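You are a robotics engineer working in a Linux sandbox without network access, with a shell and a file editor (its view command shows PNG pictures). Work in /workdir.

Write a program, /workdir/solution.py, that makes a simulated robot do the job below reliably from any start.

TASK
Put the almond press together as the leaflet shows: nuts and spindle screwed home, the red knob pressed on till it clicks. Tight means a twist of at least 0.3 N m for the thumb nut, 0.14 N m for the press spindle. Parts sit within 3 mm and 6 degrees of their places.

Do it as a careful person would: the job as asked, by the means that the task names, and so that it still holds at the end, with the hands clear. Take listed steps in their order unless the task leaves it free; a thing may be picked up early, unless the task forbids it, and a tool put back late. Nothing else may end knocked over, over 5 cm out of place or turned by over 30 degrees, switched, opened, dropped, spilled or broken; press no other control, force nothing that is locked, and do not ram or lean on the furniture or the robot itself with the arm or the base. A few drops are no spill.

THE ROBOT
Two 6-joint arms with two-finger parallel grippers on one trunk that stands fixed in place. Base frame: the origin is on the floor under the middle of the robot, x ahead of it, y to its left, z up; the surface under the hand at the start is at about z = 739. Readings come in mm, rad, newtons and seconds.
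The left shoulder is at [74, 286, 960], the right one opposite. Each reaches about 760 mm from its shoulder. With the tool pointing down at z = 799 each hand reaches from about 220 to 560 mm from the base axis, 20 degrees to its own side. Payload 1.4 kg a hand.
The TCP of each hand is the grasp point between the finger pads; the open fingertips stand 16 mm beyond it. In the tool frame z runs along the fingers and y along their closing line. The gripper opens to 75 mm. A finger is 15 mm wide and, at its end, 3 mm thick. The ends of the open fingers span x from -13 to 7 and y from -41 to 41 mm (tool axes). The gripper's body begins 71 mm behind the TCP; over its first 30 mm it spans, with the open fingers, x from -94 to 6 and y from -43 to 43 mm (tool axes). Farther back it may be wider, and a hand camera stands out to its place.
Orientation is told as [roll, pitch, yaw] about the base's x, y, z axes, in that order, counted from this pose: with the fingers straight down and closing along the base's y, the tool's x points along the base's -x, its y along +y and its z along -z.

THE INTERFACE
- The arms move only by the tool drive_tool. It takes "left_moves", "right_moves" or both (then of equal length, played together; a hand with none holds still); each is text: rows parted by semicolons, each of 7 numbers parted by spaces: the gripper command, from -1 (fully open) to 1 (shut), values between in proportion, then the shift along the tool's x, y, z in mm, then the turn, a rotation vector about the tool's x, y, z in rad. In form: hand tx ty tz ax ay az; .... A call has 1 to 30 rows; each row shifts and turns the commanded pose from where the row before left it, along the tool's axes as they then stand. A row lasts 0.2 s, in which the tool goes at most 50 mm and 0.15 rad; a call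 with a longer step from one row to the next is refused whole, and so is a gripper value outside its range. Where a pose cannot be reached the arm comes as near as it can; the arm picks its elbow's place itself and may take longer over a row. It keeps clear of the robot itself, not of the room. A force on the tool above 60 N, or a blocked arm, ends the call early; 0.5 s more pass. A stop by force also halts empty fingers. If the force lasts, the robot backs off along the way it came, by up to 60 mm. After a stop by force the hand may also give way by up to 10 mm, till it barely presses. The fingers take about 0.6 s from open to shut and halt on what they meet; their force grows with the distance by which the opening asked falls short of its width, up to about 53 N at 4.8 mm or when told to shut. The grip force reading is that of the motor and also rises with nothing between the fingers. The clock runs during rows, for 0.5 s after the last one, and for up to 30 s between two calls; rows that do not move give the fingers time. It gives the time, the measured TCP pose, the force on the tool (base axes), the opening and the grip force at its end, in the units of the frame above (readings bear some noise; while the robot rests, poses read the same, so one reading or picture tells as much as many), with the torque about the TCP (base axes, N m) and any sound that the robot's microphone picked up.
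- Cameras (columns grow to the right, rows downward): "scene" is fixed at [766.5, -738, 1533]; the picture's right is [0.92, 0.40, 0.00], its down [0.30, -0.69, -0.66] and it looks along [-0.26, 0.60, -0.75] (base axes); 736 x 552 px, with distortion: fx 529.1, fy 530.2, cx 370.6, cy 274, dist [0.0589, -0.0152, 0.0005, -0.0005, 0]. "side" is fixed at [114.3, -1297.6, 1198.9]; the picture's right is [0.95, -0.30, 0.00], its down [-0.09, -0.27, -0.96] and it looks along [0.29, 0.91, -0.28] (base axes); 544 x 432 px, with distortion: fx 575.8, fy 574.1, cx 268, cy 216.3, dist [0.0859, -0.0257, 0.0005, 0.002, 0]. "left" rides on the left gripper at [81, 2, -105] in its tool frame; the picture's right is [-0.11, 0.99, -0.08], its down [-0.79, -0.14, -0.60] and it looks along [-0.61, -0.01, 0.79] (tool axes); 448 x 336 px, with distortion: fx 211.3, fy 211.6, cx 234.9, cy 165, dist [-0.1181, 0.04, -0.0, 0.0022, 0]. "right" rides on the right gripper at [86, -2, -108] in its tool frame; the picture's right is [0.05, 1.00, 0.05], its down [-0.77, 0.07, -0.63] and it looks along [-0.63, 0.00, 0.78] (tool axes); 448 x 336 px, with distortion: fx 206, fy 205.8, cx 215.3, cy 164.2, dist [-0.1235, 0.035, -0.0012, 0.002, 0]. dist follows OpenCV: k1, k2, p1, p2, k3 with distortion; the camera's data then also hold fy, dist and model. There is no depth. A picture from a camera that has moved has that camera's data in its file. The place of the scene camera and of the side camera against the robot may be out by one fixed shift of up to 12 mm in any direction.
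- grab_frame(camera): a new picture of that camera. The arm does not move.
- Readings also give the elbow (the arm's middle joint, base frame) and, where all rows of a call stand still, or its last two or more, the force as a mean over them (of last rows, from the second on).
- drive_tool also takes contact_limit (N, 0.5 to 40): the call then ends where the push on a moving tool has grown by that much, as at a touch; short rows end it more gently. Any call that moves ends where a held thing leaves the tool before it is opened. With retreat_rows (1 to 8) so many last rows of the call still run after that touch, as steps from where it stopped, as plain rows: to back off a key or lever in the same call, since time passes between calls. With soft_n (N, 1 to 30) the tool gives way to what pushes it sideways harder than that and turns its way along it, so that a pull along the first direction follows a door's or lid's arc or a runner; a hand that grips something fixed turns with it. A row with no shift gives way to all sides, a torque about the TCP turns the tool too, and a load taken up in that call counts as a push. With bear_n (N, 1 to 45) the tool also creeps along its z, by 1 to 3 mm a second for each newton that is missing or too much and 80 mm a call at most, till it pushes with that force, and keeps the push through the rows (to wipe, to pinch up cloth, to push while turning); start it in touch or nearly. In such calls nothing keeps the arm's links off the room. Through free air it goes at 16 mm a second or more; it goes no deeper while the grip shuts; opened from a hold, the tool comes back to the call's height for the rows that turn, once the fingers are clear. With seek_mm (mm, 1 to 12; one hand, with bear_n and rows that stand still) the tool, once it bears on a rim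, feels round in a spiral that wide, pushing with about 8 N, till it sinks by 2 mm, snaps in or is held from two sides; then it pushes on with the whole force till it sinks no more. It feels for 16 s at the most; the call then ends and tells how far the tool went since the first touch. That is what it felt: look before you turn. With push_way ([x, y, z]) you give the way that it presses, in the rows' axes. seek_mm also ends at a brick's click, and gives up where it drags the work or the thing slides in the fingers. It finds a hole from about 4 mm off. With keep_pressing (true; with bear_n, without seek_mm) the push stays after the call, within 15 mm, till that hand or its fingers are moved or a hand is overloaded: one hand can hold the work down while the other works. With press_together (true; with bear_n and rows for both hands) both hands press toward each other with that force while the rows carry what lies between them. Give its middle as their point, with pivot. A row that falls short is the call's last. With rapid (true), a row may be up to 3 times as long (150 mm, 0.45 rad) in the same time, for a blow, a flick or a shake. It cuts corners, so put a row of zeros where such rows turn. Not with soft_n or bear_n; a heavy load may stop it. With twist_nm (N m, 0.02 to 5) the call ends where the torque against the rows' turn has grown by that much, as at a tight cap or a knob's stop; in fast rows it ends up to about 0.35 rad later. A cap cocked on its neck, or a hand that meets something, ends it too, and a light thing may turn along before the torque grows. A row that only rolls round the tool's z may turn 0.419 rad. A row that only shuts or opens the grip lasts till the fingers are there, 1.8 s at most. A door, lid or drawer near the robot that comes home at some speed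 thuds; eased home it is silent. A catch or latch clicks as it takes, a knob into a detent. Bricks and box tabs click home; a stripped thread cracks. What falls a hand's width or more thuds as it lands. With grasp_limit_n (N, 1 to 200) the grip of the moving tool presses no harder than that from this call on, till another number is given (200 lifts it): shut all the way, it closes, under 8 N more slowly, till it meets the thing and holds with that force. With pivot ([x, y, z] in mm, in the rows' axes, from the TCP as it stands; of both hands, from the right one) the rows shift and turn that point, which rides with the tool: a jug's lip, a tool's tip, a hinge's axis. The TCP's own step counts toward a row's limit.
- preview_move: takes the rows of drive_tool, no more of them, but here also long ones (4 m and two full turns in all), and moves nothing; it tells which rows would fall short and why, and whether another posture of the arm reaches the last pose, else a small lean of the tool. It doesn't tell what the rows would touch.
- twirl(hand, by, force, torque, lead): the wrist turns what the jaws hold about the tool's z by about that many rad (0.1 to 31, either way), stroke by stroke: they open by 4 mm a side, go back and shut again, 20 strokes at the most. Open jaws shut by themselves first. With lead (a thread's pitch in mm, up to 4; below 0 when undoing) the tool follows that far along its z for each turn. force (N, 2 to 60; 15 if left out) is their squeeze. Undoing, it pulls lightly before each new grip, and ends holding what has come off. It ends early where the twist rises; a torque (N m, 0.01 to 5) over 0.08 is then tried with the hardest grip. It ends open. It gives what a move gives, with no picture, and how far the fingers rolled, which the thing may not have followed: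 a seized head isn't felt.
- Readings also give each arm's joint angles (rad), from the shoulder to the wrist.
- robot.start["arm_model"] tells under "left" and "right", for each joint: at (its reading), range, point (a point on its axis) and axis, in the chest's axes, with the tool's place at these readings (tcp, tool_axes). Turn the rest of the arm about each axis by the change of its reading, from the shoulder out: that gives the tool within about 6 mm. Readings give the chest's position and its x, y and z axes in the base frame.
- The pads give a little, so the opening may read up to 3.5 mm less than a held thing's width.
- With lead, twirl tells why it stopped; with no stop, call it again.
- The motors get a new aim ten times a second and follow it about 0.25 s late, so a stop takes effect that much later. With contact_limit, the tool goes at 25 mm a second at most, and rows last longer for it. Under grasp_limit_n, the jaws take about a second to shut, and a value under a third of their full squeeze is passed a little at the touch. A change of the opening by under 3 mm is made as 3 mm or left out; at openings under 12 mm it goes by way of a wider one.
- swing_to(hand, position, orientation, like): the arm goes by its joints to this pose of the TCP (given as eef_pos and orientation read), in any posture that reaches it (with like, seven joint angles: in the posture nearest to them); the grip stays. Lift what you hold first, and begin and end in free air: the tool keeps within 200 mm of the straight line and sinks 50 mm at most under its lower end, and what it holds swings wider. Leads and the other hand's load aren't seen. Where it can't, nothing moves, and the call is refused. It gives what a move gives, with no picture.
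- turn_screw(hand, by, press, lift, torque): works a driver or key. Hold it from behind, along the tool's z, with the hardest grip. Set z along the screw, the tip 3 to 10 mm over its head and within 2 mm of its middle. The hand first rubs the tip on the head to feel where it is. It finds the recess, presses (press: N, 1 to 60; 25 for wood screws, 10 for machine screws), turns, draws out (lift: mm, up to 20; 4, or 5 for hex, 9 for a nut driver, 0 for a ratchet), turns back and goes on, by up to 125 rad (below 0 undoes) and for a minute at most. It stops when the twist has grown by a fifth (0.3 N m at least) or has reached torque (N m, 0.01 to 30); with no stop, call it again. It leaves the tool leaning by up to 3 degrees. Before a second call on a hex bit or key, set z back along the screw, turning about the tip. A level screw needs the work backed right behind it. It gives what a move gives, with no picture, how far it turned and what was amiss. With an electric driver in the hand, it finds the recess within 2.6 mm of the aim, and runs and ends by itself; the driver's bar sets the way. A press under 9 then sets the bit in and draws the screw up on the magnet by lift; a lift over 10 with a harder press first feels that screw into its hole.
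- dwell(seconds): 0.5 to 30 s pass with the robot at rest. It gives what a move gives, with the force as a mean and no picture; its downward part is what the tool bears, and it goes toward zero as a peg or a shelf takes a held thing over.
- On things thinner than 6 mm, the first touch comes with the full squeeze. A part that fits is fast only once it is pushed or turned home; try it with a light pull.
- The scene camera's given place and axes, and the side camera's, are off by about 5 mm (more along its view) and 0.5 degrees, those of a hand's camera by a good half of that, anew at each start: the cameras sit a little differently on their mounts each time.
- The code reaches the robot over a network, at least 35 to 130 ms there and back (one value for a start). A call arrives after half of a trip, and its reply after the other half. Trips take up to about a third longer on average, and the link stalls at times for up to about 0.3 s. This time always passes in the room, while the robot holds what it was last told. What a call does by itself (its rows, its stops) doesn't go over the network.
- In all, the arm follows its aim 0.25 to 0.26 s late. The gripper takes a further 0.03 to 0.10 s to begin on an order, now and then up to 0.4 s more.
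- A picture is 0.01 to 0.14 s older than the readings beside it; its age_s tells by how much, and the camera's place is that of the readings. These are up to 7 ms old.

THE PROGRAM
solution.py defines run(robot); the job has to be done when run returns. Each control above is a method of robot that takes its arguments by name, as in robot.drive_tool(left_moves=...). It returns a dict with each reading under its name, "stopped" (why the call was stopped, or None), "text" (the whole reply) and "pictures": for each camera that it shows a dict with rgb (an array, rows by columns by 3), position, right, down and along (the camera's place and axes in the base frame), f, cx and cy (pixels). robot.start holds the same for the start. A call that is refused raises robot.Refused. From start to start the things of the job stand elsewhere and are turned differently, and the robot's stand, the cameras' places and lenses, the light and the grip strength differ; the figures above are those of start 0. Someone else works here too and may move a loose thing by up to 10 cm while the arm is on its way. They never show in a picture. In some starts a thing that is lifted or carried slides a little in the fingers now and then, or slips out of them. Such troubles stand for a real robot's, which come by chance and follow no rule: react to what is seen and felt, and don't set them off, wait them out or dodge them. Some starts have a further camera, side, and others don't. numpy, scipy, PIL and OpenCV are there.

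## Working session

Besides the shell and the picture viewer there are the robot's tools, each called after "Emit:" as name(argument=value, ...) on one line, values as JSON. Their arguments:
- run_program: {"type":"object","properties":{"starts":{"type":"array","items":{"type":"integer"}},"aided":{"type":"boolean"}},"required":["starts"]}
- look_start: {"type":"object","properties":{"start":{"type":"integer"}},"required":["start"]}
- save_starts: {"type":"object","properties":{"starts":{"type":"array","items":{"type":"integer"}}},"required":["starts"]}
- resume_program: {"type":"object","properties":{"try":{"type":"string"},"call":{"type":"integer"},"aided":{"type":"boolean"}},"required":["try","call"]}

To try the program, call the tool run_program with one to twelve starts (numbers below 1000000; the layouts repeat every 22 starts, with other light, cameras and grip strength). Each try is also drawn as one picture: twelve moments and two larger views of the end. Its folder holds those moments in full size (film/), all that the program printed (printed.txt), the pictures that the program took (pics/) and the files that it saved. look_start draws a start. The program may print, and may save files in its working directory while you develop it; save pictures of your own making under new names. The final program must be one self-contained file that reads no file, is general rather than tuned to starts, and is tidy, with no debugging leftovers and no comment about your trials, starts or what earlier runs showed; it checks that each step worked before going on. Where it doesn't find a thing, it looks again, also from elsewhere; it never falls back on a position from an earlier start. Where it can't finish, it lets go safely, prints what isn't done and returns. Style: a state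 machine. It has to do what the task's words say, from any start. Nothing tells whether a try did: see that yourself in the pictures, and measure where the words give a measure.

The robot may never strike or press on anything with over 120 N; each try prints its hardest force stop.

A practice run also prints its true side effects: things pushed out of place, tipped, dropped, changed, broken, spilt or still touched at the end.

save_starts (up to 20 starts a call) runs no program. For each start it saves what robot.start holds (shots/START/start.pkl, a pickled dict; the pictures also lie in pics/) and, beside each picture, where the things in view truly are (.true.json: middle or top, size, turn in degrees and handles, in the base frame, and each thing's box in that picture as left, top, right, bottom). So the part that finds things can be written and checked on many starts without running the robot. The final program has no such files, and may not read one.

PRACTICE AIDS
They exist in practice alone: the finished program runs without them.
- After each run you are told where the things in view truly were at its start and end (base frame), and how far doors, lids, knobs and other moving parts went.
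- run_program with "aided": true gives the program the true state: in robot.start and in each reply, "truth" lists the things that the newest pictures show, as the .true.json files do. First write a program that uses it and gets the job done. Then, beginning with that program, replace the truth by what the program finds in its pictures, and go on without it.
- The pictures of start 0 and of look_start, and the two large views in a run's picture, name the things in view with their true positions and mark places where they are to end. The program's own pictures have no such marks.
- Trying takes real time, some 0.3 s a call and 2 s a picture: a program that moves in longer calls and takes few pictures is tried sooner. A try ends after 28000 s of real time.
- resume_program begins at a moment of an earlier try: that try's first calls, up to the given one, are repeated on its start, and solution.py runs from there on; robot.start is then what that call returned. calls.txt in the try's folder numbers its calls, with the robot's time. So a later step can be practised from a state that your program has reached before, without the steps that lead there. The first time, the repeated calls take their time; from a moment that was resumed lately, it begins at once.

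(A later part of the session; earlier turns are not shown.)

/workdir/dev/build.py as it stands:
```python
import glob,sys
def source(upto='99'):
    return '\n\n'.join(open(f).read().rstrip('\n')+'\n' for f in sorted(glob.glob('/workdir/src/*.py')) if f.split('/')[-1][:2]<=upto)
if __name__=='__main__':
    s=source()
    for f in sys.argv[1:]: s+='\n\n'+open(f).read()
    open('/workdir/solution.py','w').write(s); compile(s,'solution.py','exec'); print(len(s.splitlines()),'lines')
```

Emit:
run_program(starts=[167,168,169,170])

```text
start 167: the program ran to its end; ended at 2009 s after 1002 calls; force stops 0; side effects: none; picture: runs/048_start167/film.png
truly, at the start (base frame, mm): press base middle [516.0, 257.0, 841.0], turned 8.0 degrees; catch cup middle [258.0, 151.0, 759.0], turned 2.0 degrees; cup strainer middle [165.0, 466.0, 753.0], turned -96.0 degrees; drip pan middle [503.0, 455.0, 752.0], turned -122.0 degrees; sieve plate middle [516.0, -200.0, 750.0], turned -147.0 degrees; pulp basket middle [292.0, 511.0, 769.0], turned -119.0 degrees; press ram middle [283.0, 334.0, 773.0], turned 155.0 degrees; thrust cap middle [306.0, 249.0, 747.0], turned 7.0 degrees; press yoke middle [378.0, 118.0, 750.0], turned -92.0 degrees; spacer tube middle [627.0, 14.0, 796.0], turned -58.0 degrees; spacer tube middle [613.0, -47.0, 796.0], turned 98.0 degrees; press spindle middle [483.0, -104.0, 751.0], turned -78.0 degrees; press knob middle [389.0, 667.0, 748.0], turned 100.0 degrees; thumb nut middle [292.0, 93.0, 748.0], turned -61.0 degrees; thumb nut middle [307.0, -24.0, 748.0], turned 70.0 degrees; spindle holder middle [613.0, -47.0, 755.0], turned -104.0 degrees
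truly, at the end (base frame, mm): press base middle [360.0, 143.0, 841.0], turned -24.0 degrees; catch cup middle [335.0, 87.0, 780.0], turned -6.0 degrees; cup strainer middle [334.0, 87.0, 796.0], turned 20.0 degrees; drip pan middle [365.0, 156.0, 825.0], turned -25.0 degrees; sieve plate middle [373.0, 175.0, 827.0], turned -101.0 degrees; pulp basket middle [373.0, 175.0, 851.0], turned -126.0 degrees; press ram middle [372.0, 175.0, 855.0], turned 61.0 degrees; thrust cap middle [373.0, 175.0, 886.0], turned 43.0 degrees; press yoke middle [373.0, 174.0, 925.0], turned -24.0 degrees; spacer tube middle [442.0, 143.0, 864.0], turned -39.0 degrees; spacer tube middle [304.0, 206.0, 864.0], turned 136.0 degrees; press spindle middle [373.0, 174.0, 936.0], turned 125.0 degrees; press knob middle [373.0, 174.0, 974.0], turned 25.0 degrees; thumb nut middle [443.0, 143.0, 937.0], turned 72.0 degrees; thumb nut middle [304.0, 205.0, 937.0], turned -111.0 degrees

start 168: the program ran to its end; ended at 248 s after 107 calls; force stops 0; side effects: none; picture: runs/048_start168/film.png
truly, at the start (base frame, mm): press base middle [534.0, 154.0, 848.0], turned -102.0 degrees; catch cup middle [344.0, 265.0, 764.0], turned -4.0 degrees; cup strainer middle [406.0, 390.0, 758.0], turned -103.0 degrees; drip pan middle [512.0, 359.0, 757.0], turned -89.0 degrees; sieve plate middle [490.0, -233.0, 756.0], turned 52.0 degrees; pulp basket middle [434.0, 591.0, 775.0], turned 82.0 degrees; press ram middle [629.0, 406.0, 779.0], turned 148.0 degrees; thrust cap middle [402.0, -8.0, 752.0], turned -139.0 degrees; press yoke middle [511.0, -77.0, 756.0], turned 95.0 degrees; spacer tube middle [622.0, -52.0, 802.0], turned -106.0 degrees; spacer tube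 middle [607.0, -115.0, 802.0], turned 110.0 degrees; press spindle middle [688.0, 30.0, 757.0], turned -5.0 degrees; press knob middle [480.0, 452.0, 753.0], turned 101.0 degrees; thumb nut middle [514.0, -340.0, 754.0], turned 142.0 degrees; thumb nut middle [318.0, -318.0, 754.0], turned -13.0 degrees
truly, at the end (base frame, mm): press base middle [534.0, 154.0, 848.0], turned -102.0 degrees; catch cup middle [344.0, 265.0, 764.0], turned -4.0 degrees; cup strainer middle [406.0, 390.0, 758.0], turned -103.0 degrees; drip pan middle [512.0, 359.0, 757.0], turned -89.0 degrees; sieve plate middle [490.0, -233.0, 756.0], turned 52.0 degrees; pulp basket middle [434.0, 591.0, 775.0], turned 82.0 degrees; press ram middle [629.0, 406.0, 779.0], turned 148.0 degrees; thrust cap middle [402.0, -8.0, 752.0], turned -139.0 degrees; press yoke middle [511.0, -77.0, 756.0], turned 95.0 degrees; spacer tube middle [622.0, -52.0, 802.0], turned -106.0 degrees; spacer tube middle [607.0, -115.0, 802.0], turned 110.0 degrees; press spindle middle [688.0, 30.0, 757.0], turned -5.0 degrees; press knob middle [480.0, 452.0, 753.0], turned 101.0 degrees; thumb nut middle [514.0, -340.0, 754.0], turned 142.0 degrees; thumb nut middle [318.0, -318.0, 754.0], turned -13.0 degrees
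Not fitted: cup, strainer, pan, sieve, basket, ram, cap, tube, tube, yoke, nut, nut, spindle, knob. Last trouble: the base is not to be seen.

start 169: the program ran to its end; ended at 2627 s after 1335 calls; force stops 0; side effects: none; picture: runs/048_start169/film.png
truly, at the start (base frame, mm): press base middle [516.0, 100.0, 846.0], turned -53.0 degrees; catch cup middle [314.0, 319.0, 763.0], turned 91.0 degrees; cup strainer middle [593.0, 370.0, 757.0], turned 109.0 degrees; drip pan middle [455.0, 300.0, 756.0], turned -106.0 degrees; sieve plate middle [415.0, 653.0, 754.0], turned -51.0 degrees; pulp basket middle [342.0, 448.0, 773.0], turned -12.0 degrees; press ram middle [577.0, 533.0, 777.0], turned -74.0 degrees; thrust cap middle [303.0, 58.0, 751.0], turned -60.0 degrees; press yoke middle [727.0, -104.0, 754.0], turned -66.0 degrees; spacer tube middle [476.0, -86.0, 800.0], turned -79.0 degrees; spacer tube middle [524.0, -128.0, 800.0], turned 97.0 degrees; press spindle middle [397.0, -114.0, 755.0], turned 33.0 degrees; press knob middle [313.0, -215.0, 752.0], turned -78.0 degrees; thumb nut middle [345.0, 182.0, 752.0], turned 92.0 degrees; thumb nut middle [335.0, 261.0, 752.0], turned -54.0 degrees; spindle holder middle [524.0, -128.0, 759.0], turned -41.0 degrees
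truly, at the end (base frame, mm): press base middle [365.0, 222.0, 846.0], turned -87.0 degrees; catch cup middle [303.0, 219.0, 784.0], turned 123.0 degrees; cup strainer middle [303.0, 219.0, 800.0], turned -137.0 degrees; drip pan middle [378.0, 223.0, 829.0], turned -86.0 degrees; sieve plate middle [398.0, 224.0, 832.0], turned -108.0 degrees; pulp basket middle [398.0, 224.0, 856.0], turned -67.0 degrees; press ram middle [398.0, 224.0, 860.0], turned -102.0 degrees; thrust cap middle [399.0, 224.0, 891.0], turned 23.0 degrees; press yoke middle [399.0, 224.0, 931.0], turned -87.0 degrees; spacer tube middle [404.0, 147.0, 869.0], turned -62.0 degrees; spacer tube middle [396.0, 300.0, 869.0], turned 141.0 degrees; press spindle middle [399.0, 224.0, 942.0], turned -1.0 degrees; press knob middle [399.0, 224.0, 980.0], turned -25.0 degrees; thumb nut middle [395.0, 301.0, 942.0], turned 117.0 degrees; thumb nut middle [404.0, 148.0, 942.0], turned -49.0 degrees

start 170: the program ran to its end; ended at 2621 s after 1482 calls; force stops 0; side effects: none; picture: runs/048_start170/film.png
truly, at the start (base frame, mm): press base middle [533.0, -104.0, 843.0], turned -76.0 degrees; catch cup middle [339.0, -213.0, 762.0], turned -146.0 degrees; cup strainer middle [701.0, -493.0, 756.0], turned -57.0 degrees; drip pan middle [591.0, 132.0, 755.0], turned 168.0 degrees; sieve plate middle [429.0, -580.0, 754.0], turned 39.0 degrees; pulp basket middle [502.0, 282.0, 773.0], turned 153.0 degrees; press ram middle [340.0, -86.0, 776.0], turned -36.0 degrees; thrust cap middle [532.0, -548.0, 751.0], turned -59.0 degrees; press yoke middle [425.0, -329.0, 754.0], turned 144.0 degrees; spacer tube middle [548.0, -358.0, 799.0], turned 128.0 degrees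; spacer tube middle [564.0, -417.0, 799.0], turned 51.0 degrees; press spindle middle [619.0, -270.0, 755.0], turned 47.0 degrees; press knob middle [301.0, 236.0, 752.0], turned -40.0 degrees; thumb nut middle [487.0, -503.0, 752.0], turned 7.0 degrees; thumb nut middle [387.0, 19.0, 752.0], turned 125.0 degrees; spindle holder middle [564.0, -417.0, 758.0], turned -75.0 degrees
truly, at the end (base frame, mm): press base middle [374.0, -164.0, 843.0], turned -75.0 degrees; catch cup middle [316.0, -180.0, 783.0], turned -130.0 degrees; cup strainer middle [317.0, -179.0, 798.0], turned -61.0 degrees; drip pan middle [387.0, -161.0, 826.0], turned -75.0 degrees; sieve plate middle [404.0, -156.0, 829.0], turned 94.0 degrees; pulp basket middle [404.0, -157.0, 852.0], turned 105.0 degrees; press ram middle [405.0, -156.0, 856.0], turned -71.0 degrees; thrust cap middle [405.0, -155.0, 886.0], turned -14.0 degrees; press yoke middle [406.0, -155.0, 924.0], turned -75.0 degrees; spacer tube middle [426.0, -227.0, 865.0], turned 138.0 degrees; spacer tube middle [387.0, -84.0, 865.0], turned 92.0 degrees; press spindle middle [406.0, -155.0, 935.0], turned -44.0 degrees; press knob middle [406.0, -155.0, 972.0], turned -157.0 degrees; thumb nut middle [386.0, -84.0, 936.0], turned -158.0 degrees; thumb nut middle [425.0, -226.0, 936.0], turned -141.0 degrees; spindle holder middle [564.0, -417.0, 758.0], turned -75.0 degrees
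```

```bash
cd /workdir; ls runs/048_start168 runs/048_start168/pics | head -80; cat dev/p.py
```

```text
runs/048_start168:
calls.txt
film
film.png
pics
printed.txt
solution.py

runs/048_start168/pics:
000_left.json
000_left.png
000_right.json
000_right.png
000_scene.json
000_scene.png
000_side.json
000_side.png
008_scene.json
008_scene.png
009_side.json
009_side.png
012_left.json
012_left.png
015_left.json
015_left.png
017_left.json
017_left.png
020_left.json
020_left.png
022_left.json
022_left.png
023_scene.json
023_scene.png
028_right.json
028_right.png
031_right.json
031_right.png
033_right.json
033_right.png
036_right.json
036_right.png
038_right.json
038_right.png
041_scene.json
041_scene.png
043_scene.json
043_scene.png
044_side.json
044_side.png
047_left.json
047_left.png
050_left.json
050_left.png
052_left.json
052_left.png
055_left.json
055_left.png
057_left.json
057_left.png
058_scene.json
058_scene.png
063_right.json
063_right.png
065_right.json
065_right.png
068_right.json
068_right.png
070_right.json
070_right.png
073_right.json
073_right.png
075_scene.json
075_scene.png
077_scene.json
077_scene.png
078_side.json
078_side.png
081_left.json
081_left.png
083_left.json
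"""p.py RUN cols scale crop(x0,y0,x1,y1|-) cam n1 n2-n3 ... : montage of raw pictures"""
import sys,glob,cv2; sys.path.insert(0,'/workdir/dev'); from mont import mont
run=glob.glob('/workdir/runs/%s*'%sys.argv[1])[0]; fs=[f for n in sys.argv[6:] for k in (range(int(n.split('-')[0]),int(n.split('-')[-1])+1)) for f in glob.glob('%s/pics/%03d_%s*.png'%(run,k,sys.argv[5].strip('-')))]
c=[0,0,9999,9999] if sys.argv[4]=='-' else list(map(int,sys.argv[4].split(',')))
mont([cv2.imread(f)[c[1]:c[3],c[0]:c[2],::-1].copy() for f in fs],int(sys.argv[2]),'/workdir/v/a.png',float(sys.argv[3]),[f.split('/')[-1][:-4] for f in fs])
```

View /workdir/runs/048_start168/film.png

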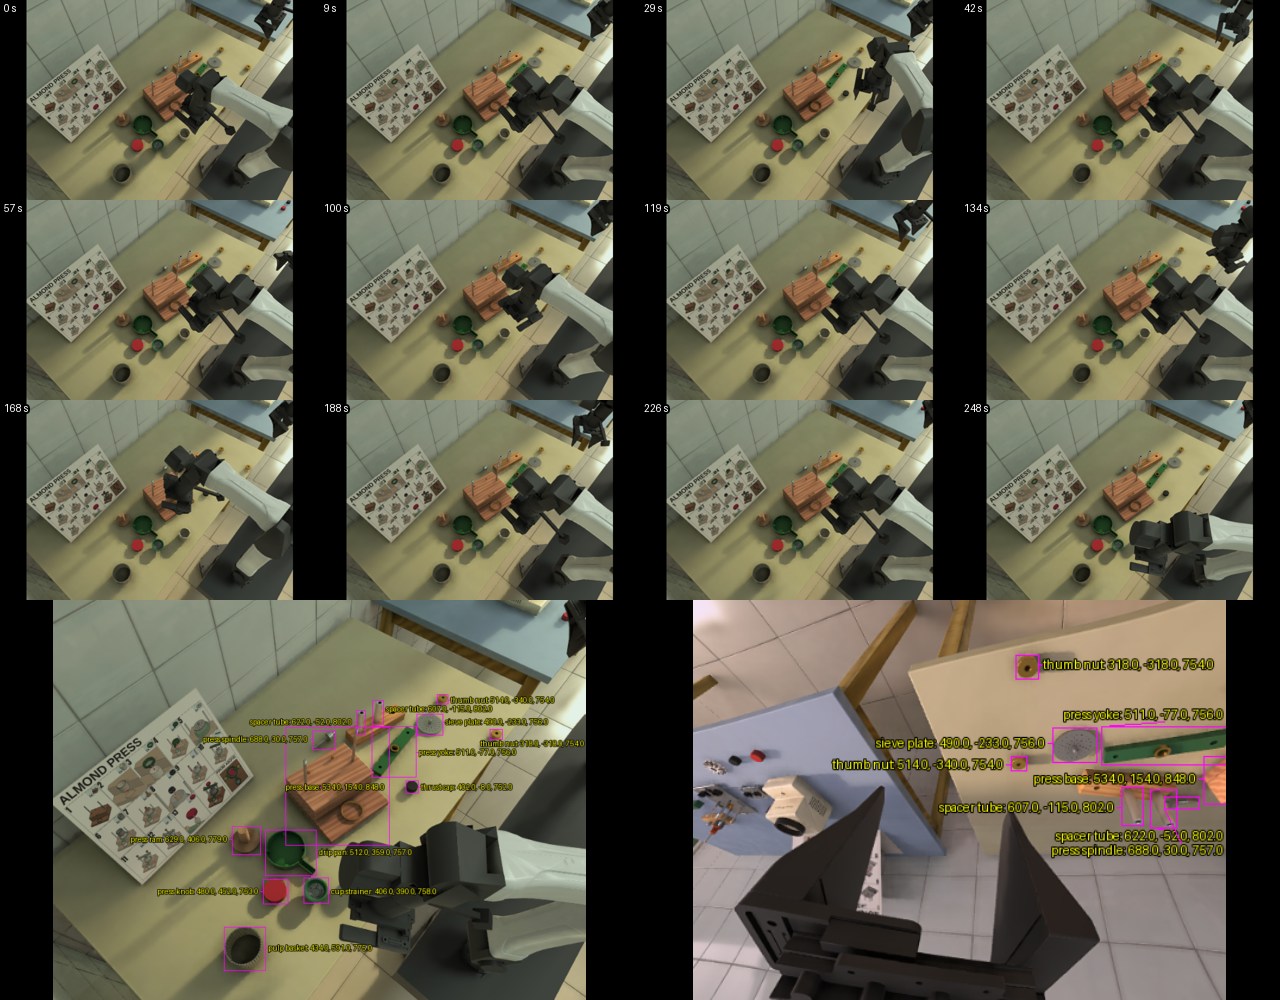

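```bash
cd /workdir; cat dev/x_survey.py; cat src/20_picture.py; sed -n 1,30p src/10_solids.py
```

```text
import sys; sys.path.insert(0,'/workdir/dev')
from harness import Logged
def make_out(world,views): pass
class View:
    def __init__(s,world,camera): world.picture(camera)
def run(robot):
    R=Logged(robot); R.keep=True; w=World(R)
    for a in w.arms.values(): a.take_over()
    try: survey(w)
    finally: R.dump()
# ---------------------------------------------------------------- pictures

# Log colours are compared as lightness, redness and yellowness; hue counts more than shade.
OPPONENT = np.array([[0.33, 0.34, 0.33], [2.0, -2.0, 0.0], [1.0, 1.0, -2.0]], np.float32)
# Roughly how each stuff differs from a plain table top, in those terms.
TONES = np.array([
    [0.0, 0.0, 0.0], [-0.15, 0.3, 0.55], [0.05, 0.2, 1.2], [0.0, -0.1, -0.25], [-0.6, -0.85, -0.1],
    [-0.5, 1.6, 0.7], [-0.9, -0.07, -0.2], [0.0, -0.03, -0.1], [-0.3, 0.05, 0.1], [-0.7, -0.08, -0.3],
    [0.7, 0.0, 0.0]])


class Picture:
    """One camera picture with its lens."""

    def __init__(self, camera, data):
        self.camera = camera
        self.rgb = cv2.GaussianBlur(np.asarray(data["rgb"], np.float32), (0, 0), 0.6) + 12
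        self.size = np.array(self.rgb.shape[1::-1])
        self.focus = np.array([data["f"], data.get("fy", data["f"])])
        self.centre = np.array([data["cx"], data["cy"]])
        self.lens = np.array(data.get("dist", np.zeros(5)), float)
        axes = np.array([data["right"], data["down"], data["along"]], float).T
        self.told = pose(Rotation.from_matrix(axes).as_matrix(), data["position"])
        self.slope_cache = {}

    def project(self, points):
        """Pixels of points given in the camera's axes."""
        x, y = np.clip(points[..., :2] / np.maximum(points[..., 2:], 1.0), -3, 3).T
        k1, k2, p1, p2, k3 = self.lens
        r2 = x * x + y * y
        radial = 1 + r2 * (k1 + r2 * (k2 + r2 * k3))
        radial = np.where((r2 < 3) & (points[..., 2].T > 1), radial, 1e3)
        u = x * radial + 2 * p1 * x * y + p2 * (r2 + 2 * x * x)
        v = y * radial + 2 * p2 * x * y + p1 * (r2 + 2 * y * y)
        return np.array([u, v]).T * self.focus + self.centre

    def rays(self, pixels):
        flat = (np.asarray(pixels, float).reshape(-1, 1, 2) - self.centre) / self.focus
        xy = cv2.undistortPoints(flat, np.eye(3), self.lens).reshape(-1, 2)
        return unit(np.column_stack([xy, np.ones(len(xy))]))

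    def within(self, pixels, border=0):
        return ((pixels >= border) & (pixels <= self.size - 1 - border)).all(-1)

    def sample(self, pixels):
        return cv2.remap(self.rgb, pixels.astype(np.float32), None, cv2.INTER_LINEAR,
                         borderMode=cv2.BORDER_REPLICATE)

    def sheen(self):
        """The same view, with lightness standing for glints and for lack of tint. Polished steel stands out in it."""
        twin, tones = copy.copy(self), np.log(self.rgb) @ OPPONENT.T
        light, tint = tones[..., 0].copy(), cv2.GaussianBlur(tones @ np.float32([0, 1.1, 2.7]), (0, 0), 0.5)
        usual = cv2.medianBlur(np.uint8(np.clip(50 + 50 * tint, 0, 255)), 81) / np.float32(50) - 1
        glints = cv2.GaussianBlur(abs(light - cv2.GaussianBlur(light, (0, 0), 1.3)), (0, 0), 1.1)
        sheen = np.clip(usual - tint, -0.1, 1.0) + 0.7 * glints / (glints + 0.03)
        twin.rgb, twin.slope_cache = np.dstack([np.exp(sheen)] * 3), {}
        return twin

    def glare(self):
        """Which pixels lie near a broad patch that is far brighter than most of the picture."""
        bright = np.uint8(self.rgb[..., 1] > 1.25 * np.percentile(self.rgb[..., 1], 70))
        return cv2.dilate(cv2.medianBlur(bright, 9), None, iterations=9) > 0

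    def slopes(self, blur):
        """Per pixel, the colour step of an edge across the columns and across the rows."""
        if blur not in self.slope_cache:
            tone = cv2.GaussianBlur(np.log(self.rgb) @ OPPONENT.T, (0, 0), blur)
            gain = math.hypot(blur, 1.2) * 2.5 / 8
            self.slope_cache[blur] = np.concatenate(
                [cv2.Sobel(tone, -1, *way, scale=gain) for way in ((1, 0), (0, 1))], axis=2)
        return self.slope_cache[blur]


class Outline:
    """The edge points of a body that show from a camera pose, and the colour step due at each."""

    def __init__(self, picture, camera, body, screens, spacing=3.0):
        self.picture, eye = picture, camera[:3, 3]
        if body.solids is SHAPES["spindle"] and lean(body.T) > 1 and norm(body.middle - eye) > 250:
            self.picture, body = picture.sheen, Body(SPINDLE_CORE, body.T, body.scale)
        self.pixel = norm(body.T[:3, 3] - eye) / picture.focus[0]
        points, tangents, curve = body.edges(eye, spacing * self.pixel)
        rays, ranges = unit(points - eye), norm(points - eye)
        across = np.cross(rays, tangents)
        facing = np.flatnonzero((norm(across) > 0.25) & (cast([body], eye, rays, 0.3)[0] > ranges - 1.0))
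        keep = facing[picture.within(picture.project(apply(inv(camera), points[facing])), 3)]
        keep = keep[cast(screens, eye, rays[keep], 0.3)[0] > ranges[keep] - 1.0]
        self.shown = len(keep) / max(len(facing), 1)
        bodies = [body, *screens]
        aside = unit(across[keep]) / picture.focus[0]
        probes = unit(np.vstack([rays[keep] + k * aside for k in (-1.3, 1.3, -3.5, 3.5)]))
        depth, stuff, face = (a.reshape(4, -1) for a in cast(bodies, eye, probes))
        differs = stuff[0] != stuff[1]
        jumps = depth[:2].max(0) > depth[:2].min(0) + 12 * self.pixel
        real = differs | jumps | (face[0] != face[1])
        if body.solids[0].stuff != FINGER:
            real &= ~((stuff == FINGER) & (depth < ranges[keep])).any(0)
        keep = keep[real]
        self.points = body.local(points[keep])
        self.tangents = tangents[keep] @ body.T[:3, :3]
        self.curve = curve[keep]
        self.stuff = stuff[:2, real]
        self.border = differs[real]
        self.place(camera, body)
        due = TONES[self.stuff[1]] - TONES[self.stuff[0]]
        self.signed = norm(due) > 0.55
        if body.solids is SHAPES["nut"]:  # a glint washes the tint out of its top
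            self.signed &= ~picture.glare[tuple(self.pixels.astype(int).T[::-1])]
        self.due = np.where(self.signed[:, None], unit(due), [1.0, 0.0, 0.0])

    def __len__(self):
        return len(self.points)

    def place(self, camera, body):
        """Projects the points anew. `flow` is how their pixels move as they shift in the room."""
        self.world = apply(body.T, self.points * body.scale)
        seen = apply(inv(camera), self.world)
        self.pixels = self.picture.project(seen)
        self.flow = np.stack([(self.picture.project(seen + 0.05 * axis) - self.pixels) / 0.05
                              for axis in camera[:3, :3]], axis=2)
        along = unit(np.einsum("nij,nj->ni", self.flow, self.tangents @ body.T[:3, :3].T))
        self.normals = along[:, ::-1] * [-1, 1]

    def motion(self, about):
        """Pixel motion (n, 2, 6) for a twist of the body about a point."""
        return np.concatenate([self.flow, np.cross((self.world - about)[:, None], self.flow)], axis=2)

    def growth(self, about):
        """Pixel motion (n, 2, 1) as the body grows from a point."""
        return self.flow @ (self.world - about)[:, :, None]

    def score(self, pixels, blur, pick):
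        """For trial pixels (trials, n, 2) of the picked points: how much each lies on a fitting edge."""
        slopes = self.picture.slopes(blur)
        u, v = np.clip(np.rint(pixels).astype(int), 0, self.picture.size - 1).transpose(2, 0, 1)
        weights = (self.normals[pick, :, None] * self.due[pick, None, :]).reshape(-1, 6).astype(np.float32)
        step = np.einsum("tnc,nc->tn", slopes[v, u], weights)
        step = np.where(self.signed[pick], step, abs(step))
        return step / (abs(step) + 0.5)

    def merit(self, moved):
        """How well the border runs along edges once its pixels are moved, give or take a pixel."""
        jolts = np.array(list(itertools.product((-1, 0, 1), repeat=2)))[:, None]
        u, v = np.clip(np.rint(self.pixels + moved + jolts).astype(int), 0, self.picture.size - 1).transpose(2, 0, 1)
        slopes = self.picture.slopes(1.0)[v, u].reshape(9, -1, 2, 3)
        across, along = (np.einsum("tnic,ni->tnc", slopes, way)
                         for way in (self.normals, self.normals[:, ::-1] * [1, -1]))
        step = np.where(self.signed, (across * self.due).sum(-1), norm(across))
        return ((step - norm(along)) / (norm(across) + norm(along) + 0.1))[:, self.border].mean(1).max()

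    def match(self, reach):
        """Per point: how far along its normal the picture's edge lies, and how clear it is (0 to 1)."""
        offsets = np.arange(-reach - 1, reach + 1.01, 0.5)
        line = self.pixels[:, None] + offsets[:, None] * self.normals[:, None]
        along = (self.normals[:, ::-1] * [1, -1])[:, None]
        colours = sum(self.picture.sample(line + k * along) for k in (-1.1, 0, 1.1)) / 3
        level = colours[:, abs(offsets) < 2.6].mean(1, keepdims=True)
        steps = 3 * ((colours[:, 2:] - colours[:, :-2]) / level) @ OPPONENT.T
        strength = np.where(self.signed[:, None], np.einsum("nkc,nc->nk", steps, self.due), norm(steps))
        before, here, after = strength[:, :-2], strength[:, 1:-1], strength[:, 2:]
        offsets = offsets[2:-2]
        merit = np.where((here >= before) & (here > after), here, 0) * np.exp(-(offsets / reach) ** 2)
        at = (np.arange(len(merit)), merit.argmax(1))
        bend = np.minimum(before[at] - 2 * here[at] + after[at], -1e-6)
        offset = offsets[at[1]] + np.clip(0.25 * (before[at] - after[at]) / bend, -0.25, 0.25)
        clear = np.where(merit[at] > 0, np.clip((here[at] - 0.08) / 0.3, 0, 1), 0)
        return offset, clear


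def best_draw(outlines, motions, rng, roam=np.inf):
    """Searches errors of unit spread for those that lay the outlines best on the picture's edges.

    motions[i] (n, 2, d) is the pixel motion of outlines[i] for each of the d errors.
    The search spreads by `roam` pixels at most.
    """
    picks = []
    for outline in outlines:
        border = np.flatnonzero(outline.border)
        picks.append(rng.permutation(border)[:int(8 + 3 * math.sqrt(len(border)))])
    stacked = np.vstack([np.vstack(motion[pick]) for motion, pick in zip(motions, picks)])
    sway, ways = np.linalg.eigh(2 * stacked.T @ stacked / len(stacked))
    sway, ways = np.sqrt(sway[sway > 1.5]), ways[:, sway > 1.5]
    if not len(sway) or not roam:
        return np.zeros(len(ways))
    motions = [np.vstack(motion[pick] @ ways).T for motion, pick in zip(motions, picks)]
    roams = np.minimum(sway, roam)
    crowd = np.prod(1 + roams / 2)
    trials = 1.2 * roams / sway * rng.standard_normal((int(np.clip(60 * crowd, 100, 4000)), len(sway)))
    for blur in (4.0, 4.0, 2.0, 2.0, 1.0, 1.0)[0 if crowd > 100 else 2 if crowd > 20 else 4:]:
        merit = sum(o.score(o.pixels[pick] + (trials @ motion).reshape(len(trials), -1, 2), blur, pick).sum(1)
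                    for o, motion, pick in zip(outlines, motions, picks)) / (len(stacked) / 2)
        best = trials[np.argsort(0.002 * (trials ** 2).sum(1) - merit)[:15]]
        jitter = rng.standard_normal((60 * min(len(sway), 5), len(sway))) * np.minimum(0.5 * blur / sway, 0.5)
        trials = np.vstack([best, np.repeat(best, len(jitter) // 15, axis=0) + jitter])
    return ways @ best[0]
# ---------------------------------------------------------------- solids

TABLE, WOOD, BRASS, STEEL, GREEN, RED, BLACK, CREAM, MESH, FINGER, SHINE = range(11)


def line_samples(a, b, step):
    n = max(1, int(norm(b - a) / step))
    return a + np.outer((np.arange(n) + 0.5) / n, b - a), np.tile(unit(b - a), (n, 1))


class Round:
    """A cylinder or pipe along z. `rims` names the end circles that show as edges."""

    def __init__(self, stuff, r, z0, z1, bore=0.0, at=(0, 0), rims="low high"):
        self.stuff, self.r, self.z0, self.z1, self.bore = stuff, r, z0, z1, bore
        self.at = np.array([*at, 0.0])
        self.rims = [(r, z) for end, z in (("low", z0), ("high", z1)) if end in rims]
        if bore and "high" in rims:
            self.rims.append((bore, z1))
        self.middle = self.at + UP * (z0 + z1) / 2
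        self.extent = math.hypot(r, (z1 - z0) / 2)

    def edges(self, eye, step):
        for r, z in self.rims:
            a = np.linspace(0, 2 * PI, max(6, int(2 * PI * r / step)), endpoint=False)
            c, s = np.cos(a), np.sin(a)
            yield np.stack([r * c, r * s, z + 0 * a], 1) + self.at, np.stack([-s, c, 0 * a], 1)
        toward = (eye - self.at)[:2]
        if norm(toward) > self.r and self.z1 - self.z0 > 4:
            for side in (-1, 1):
```

```bash
cd /workdir; python3 dev/build.py dev/x_survey.py
```

```text
2755 lines
```

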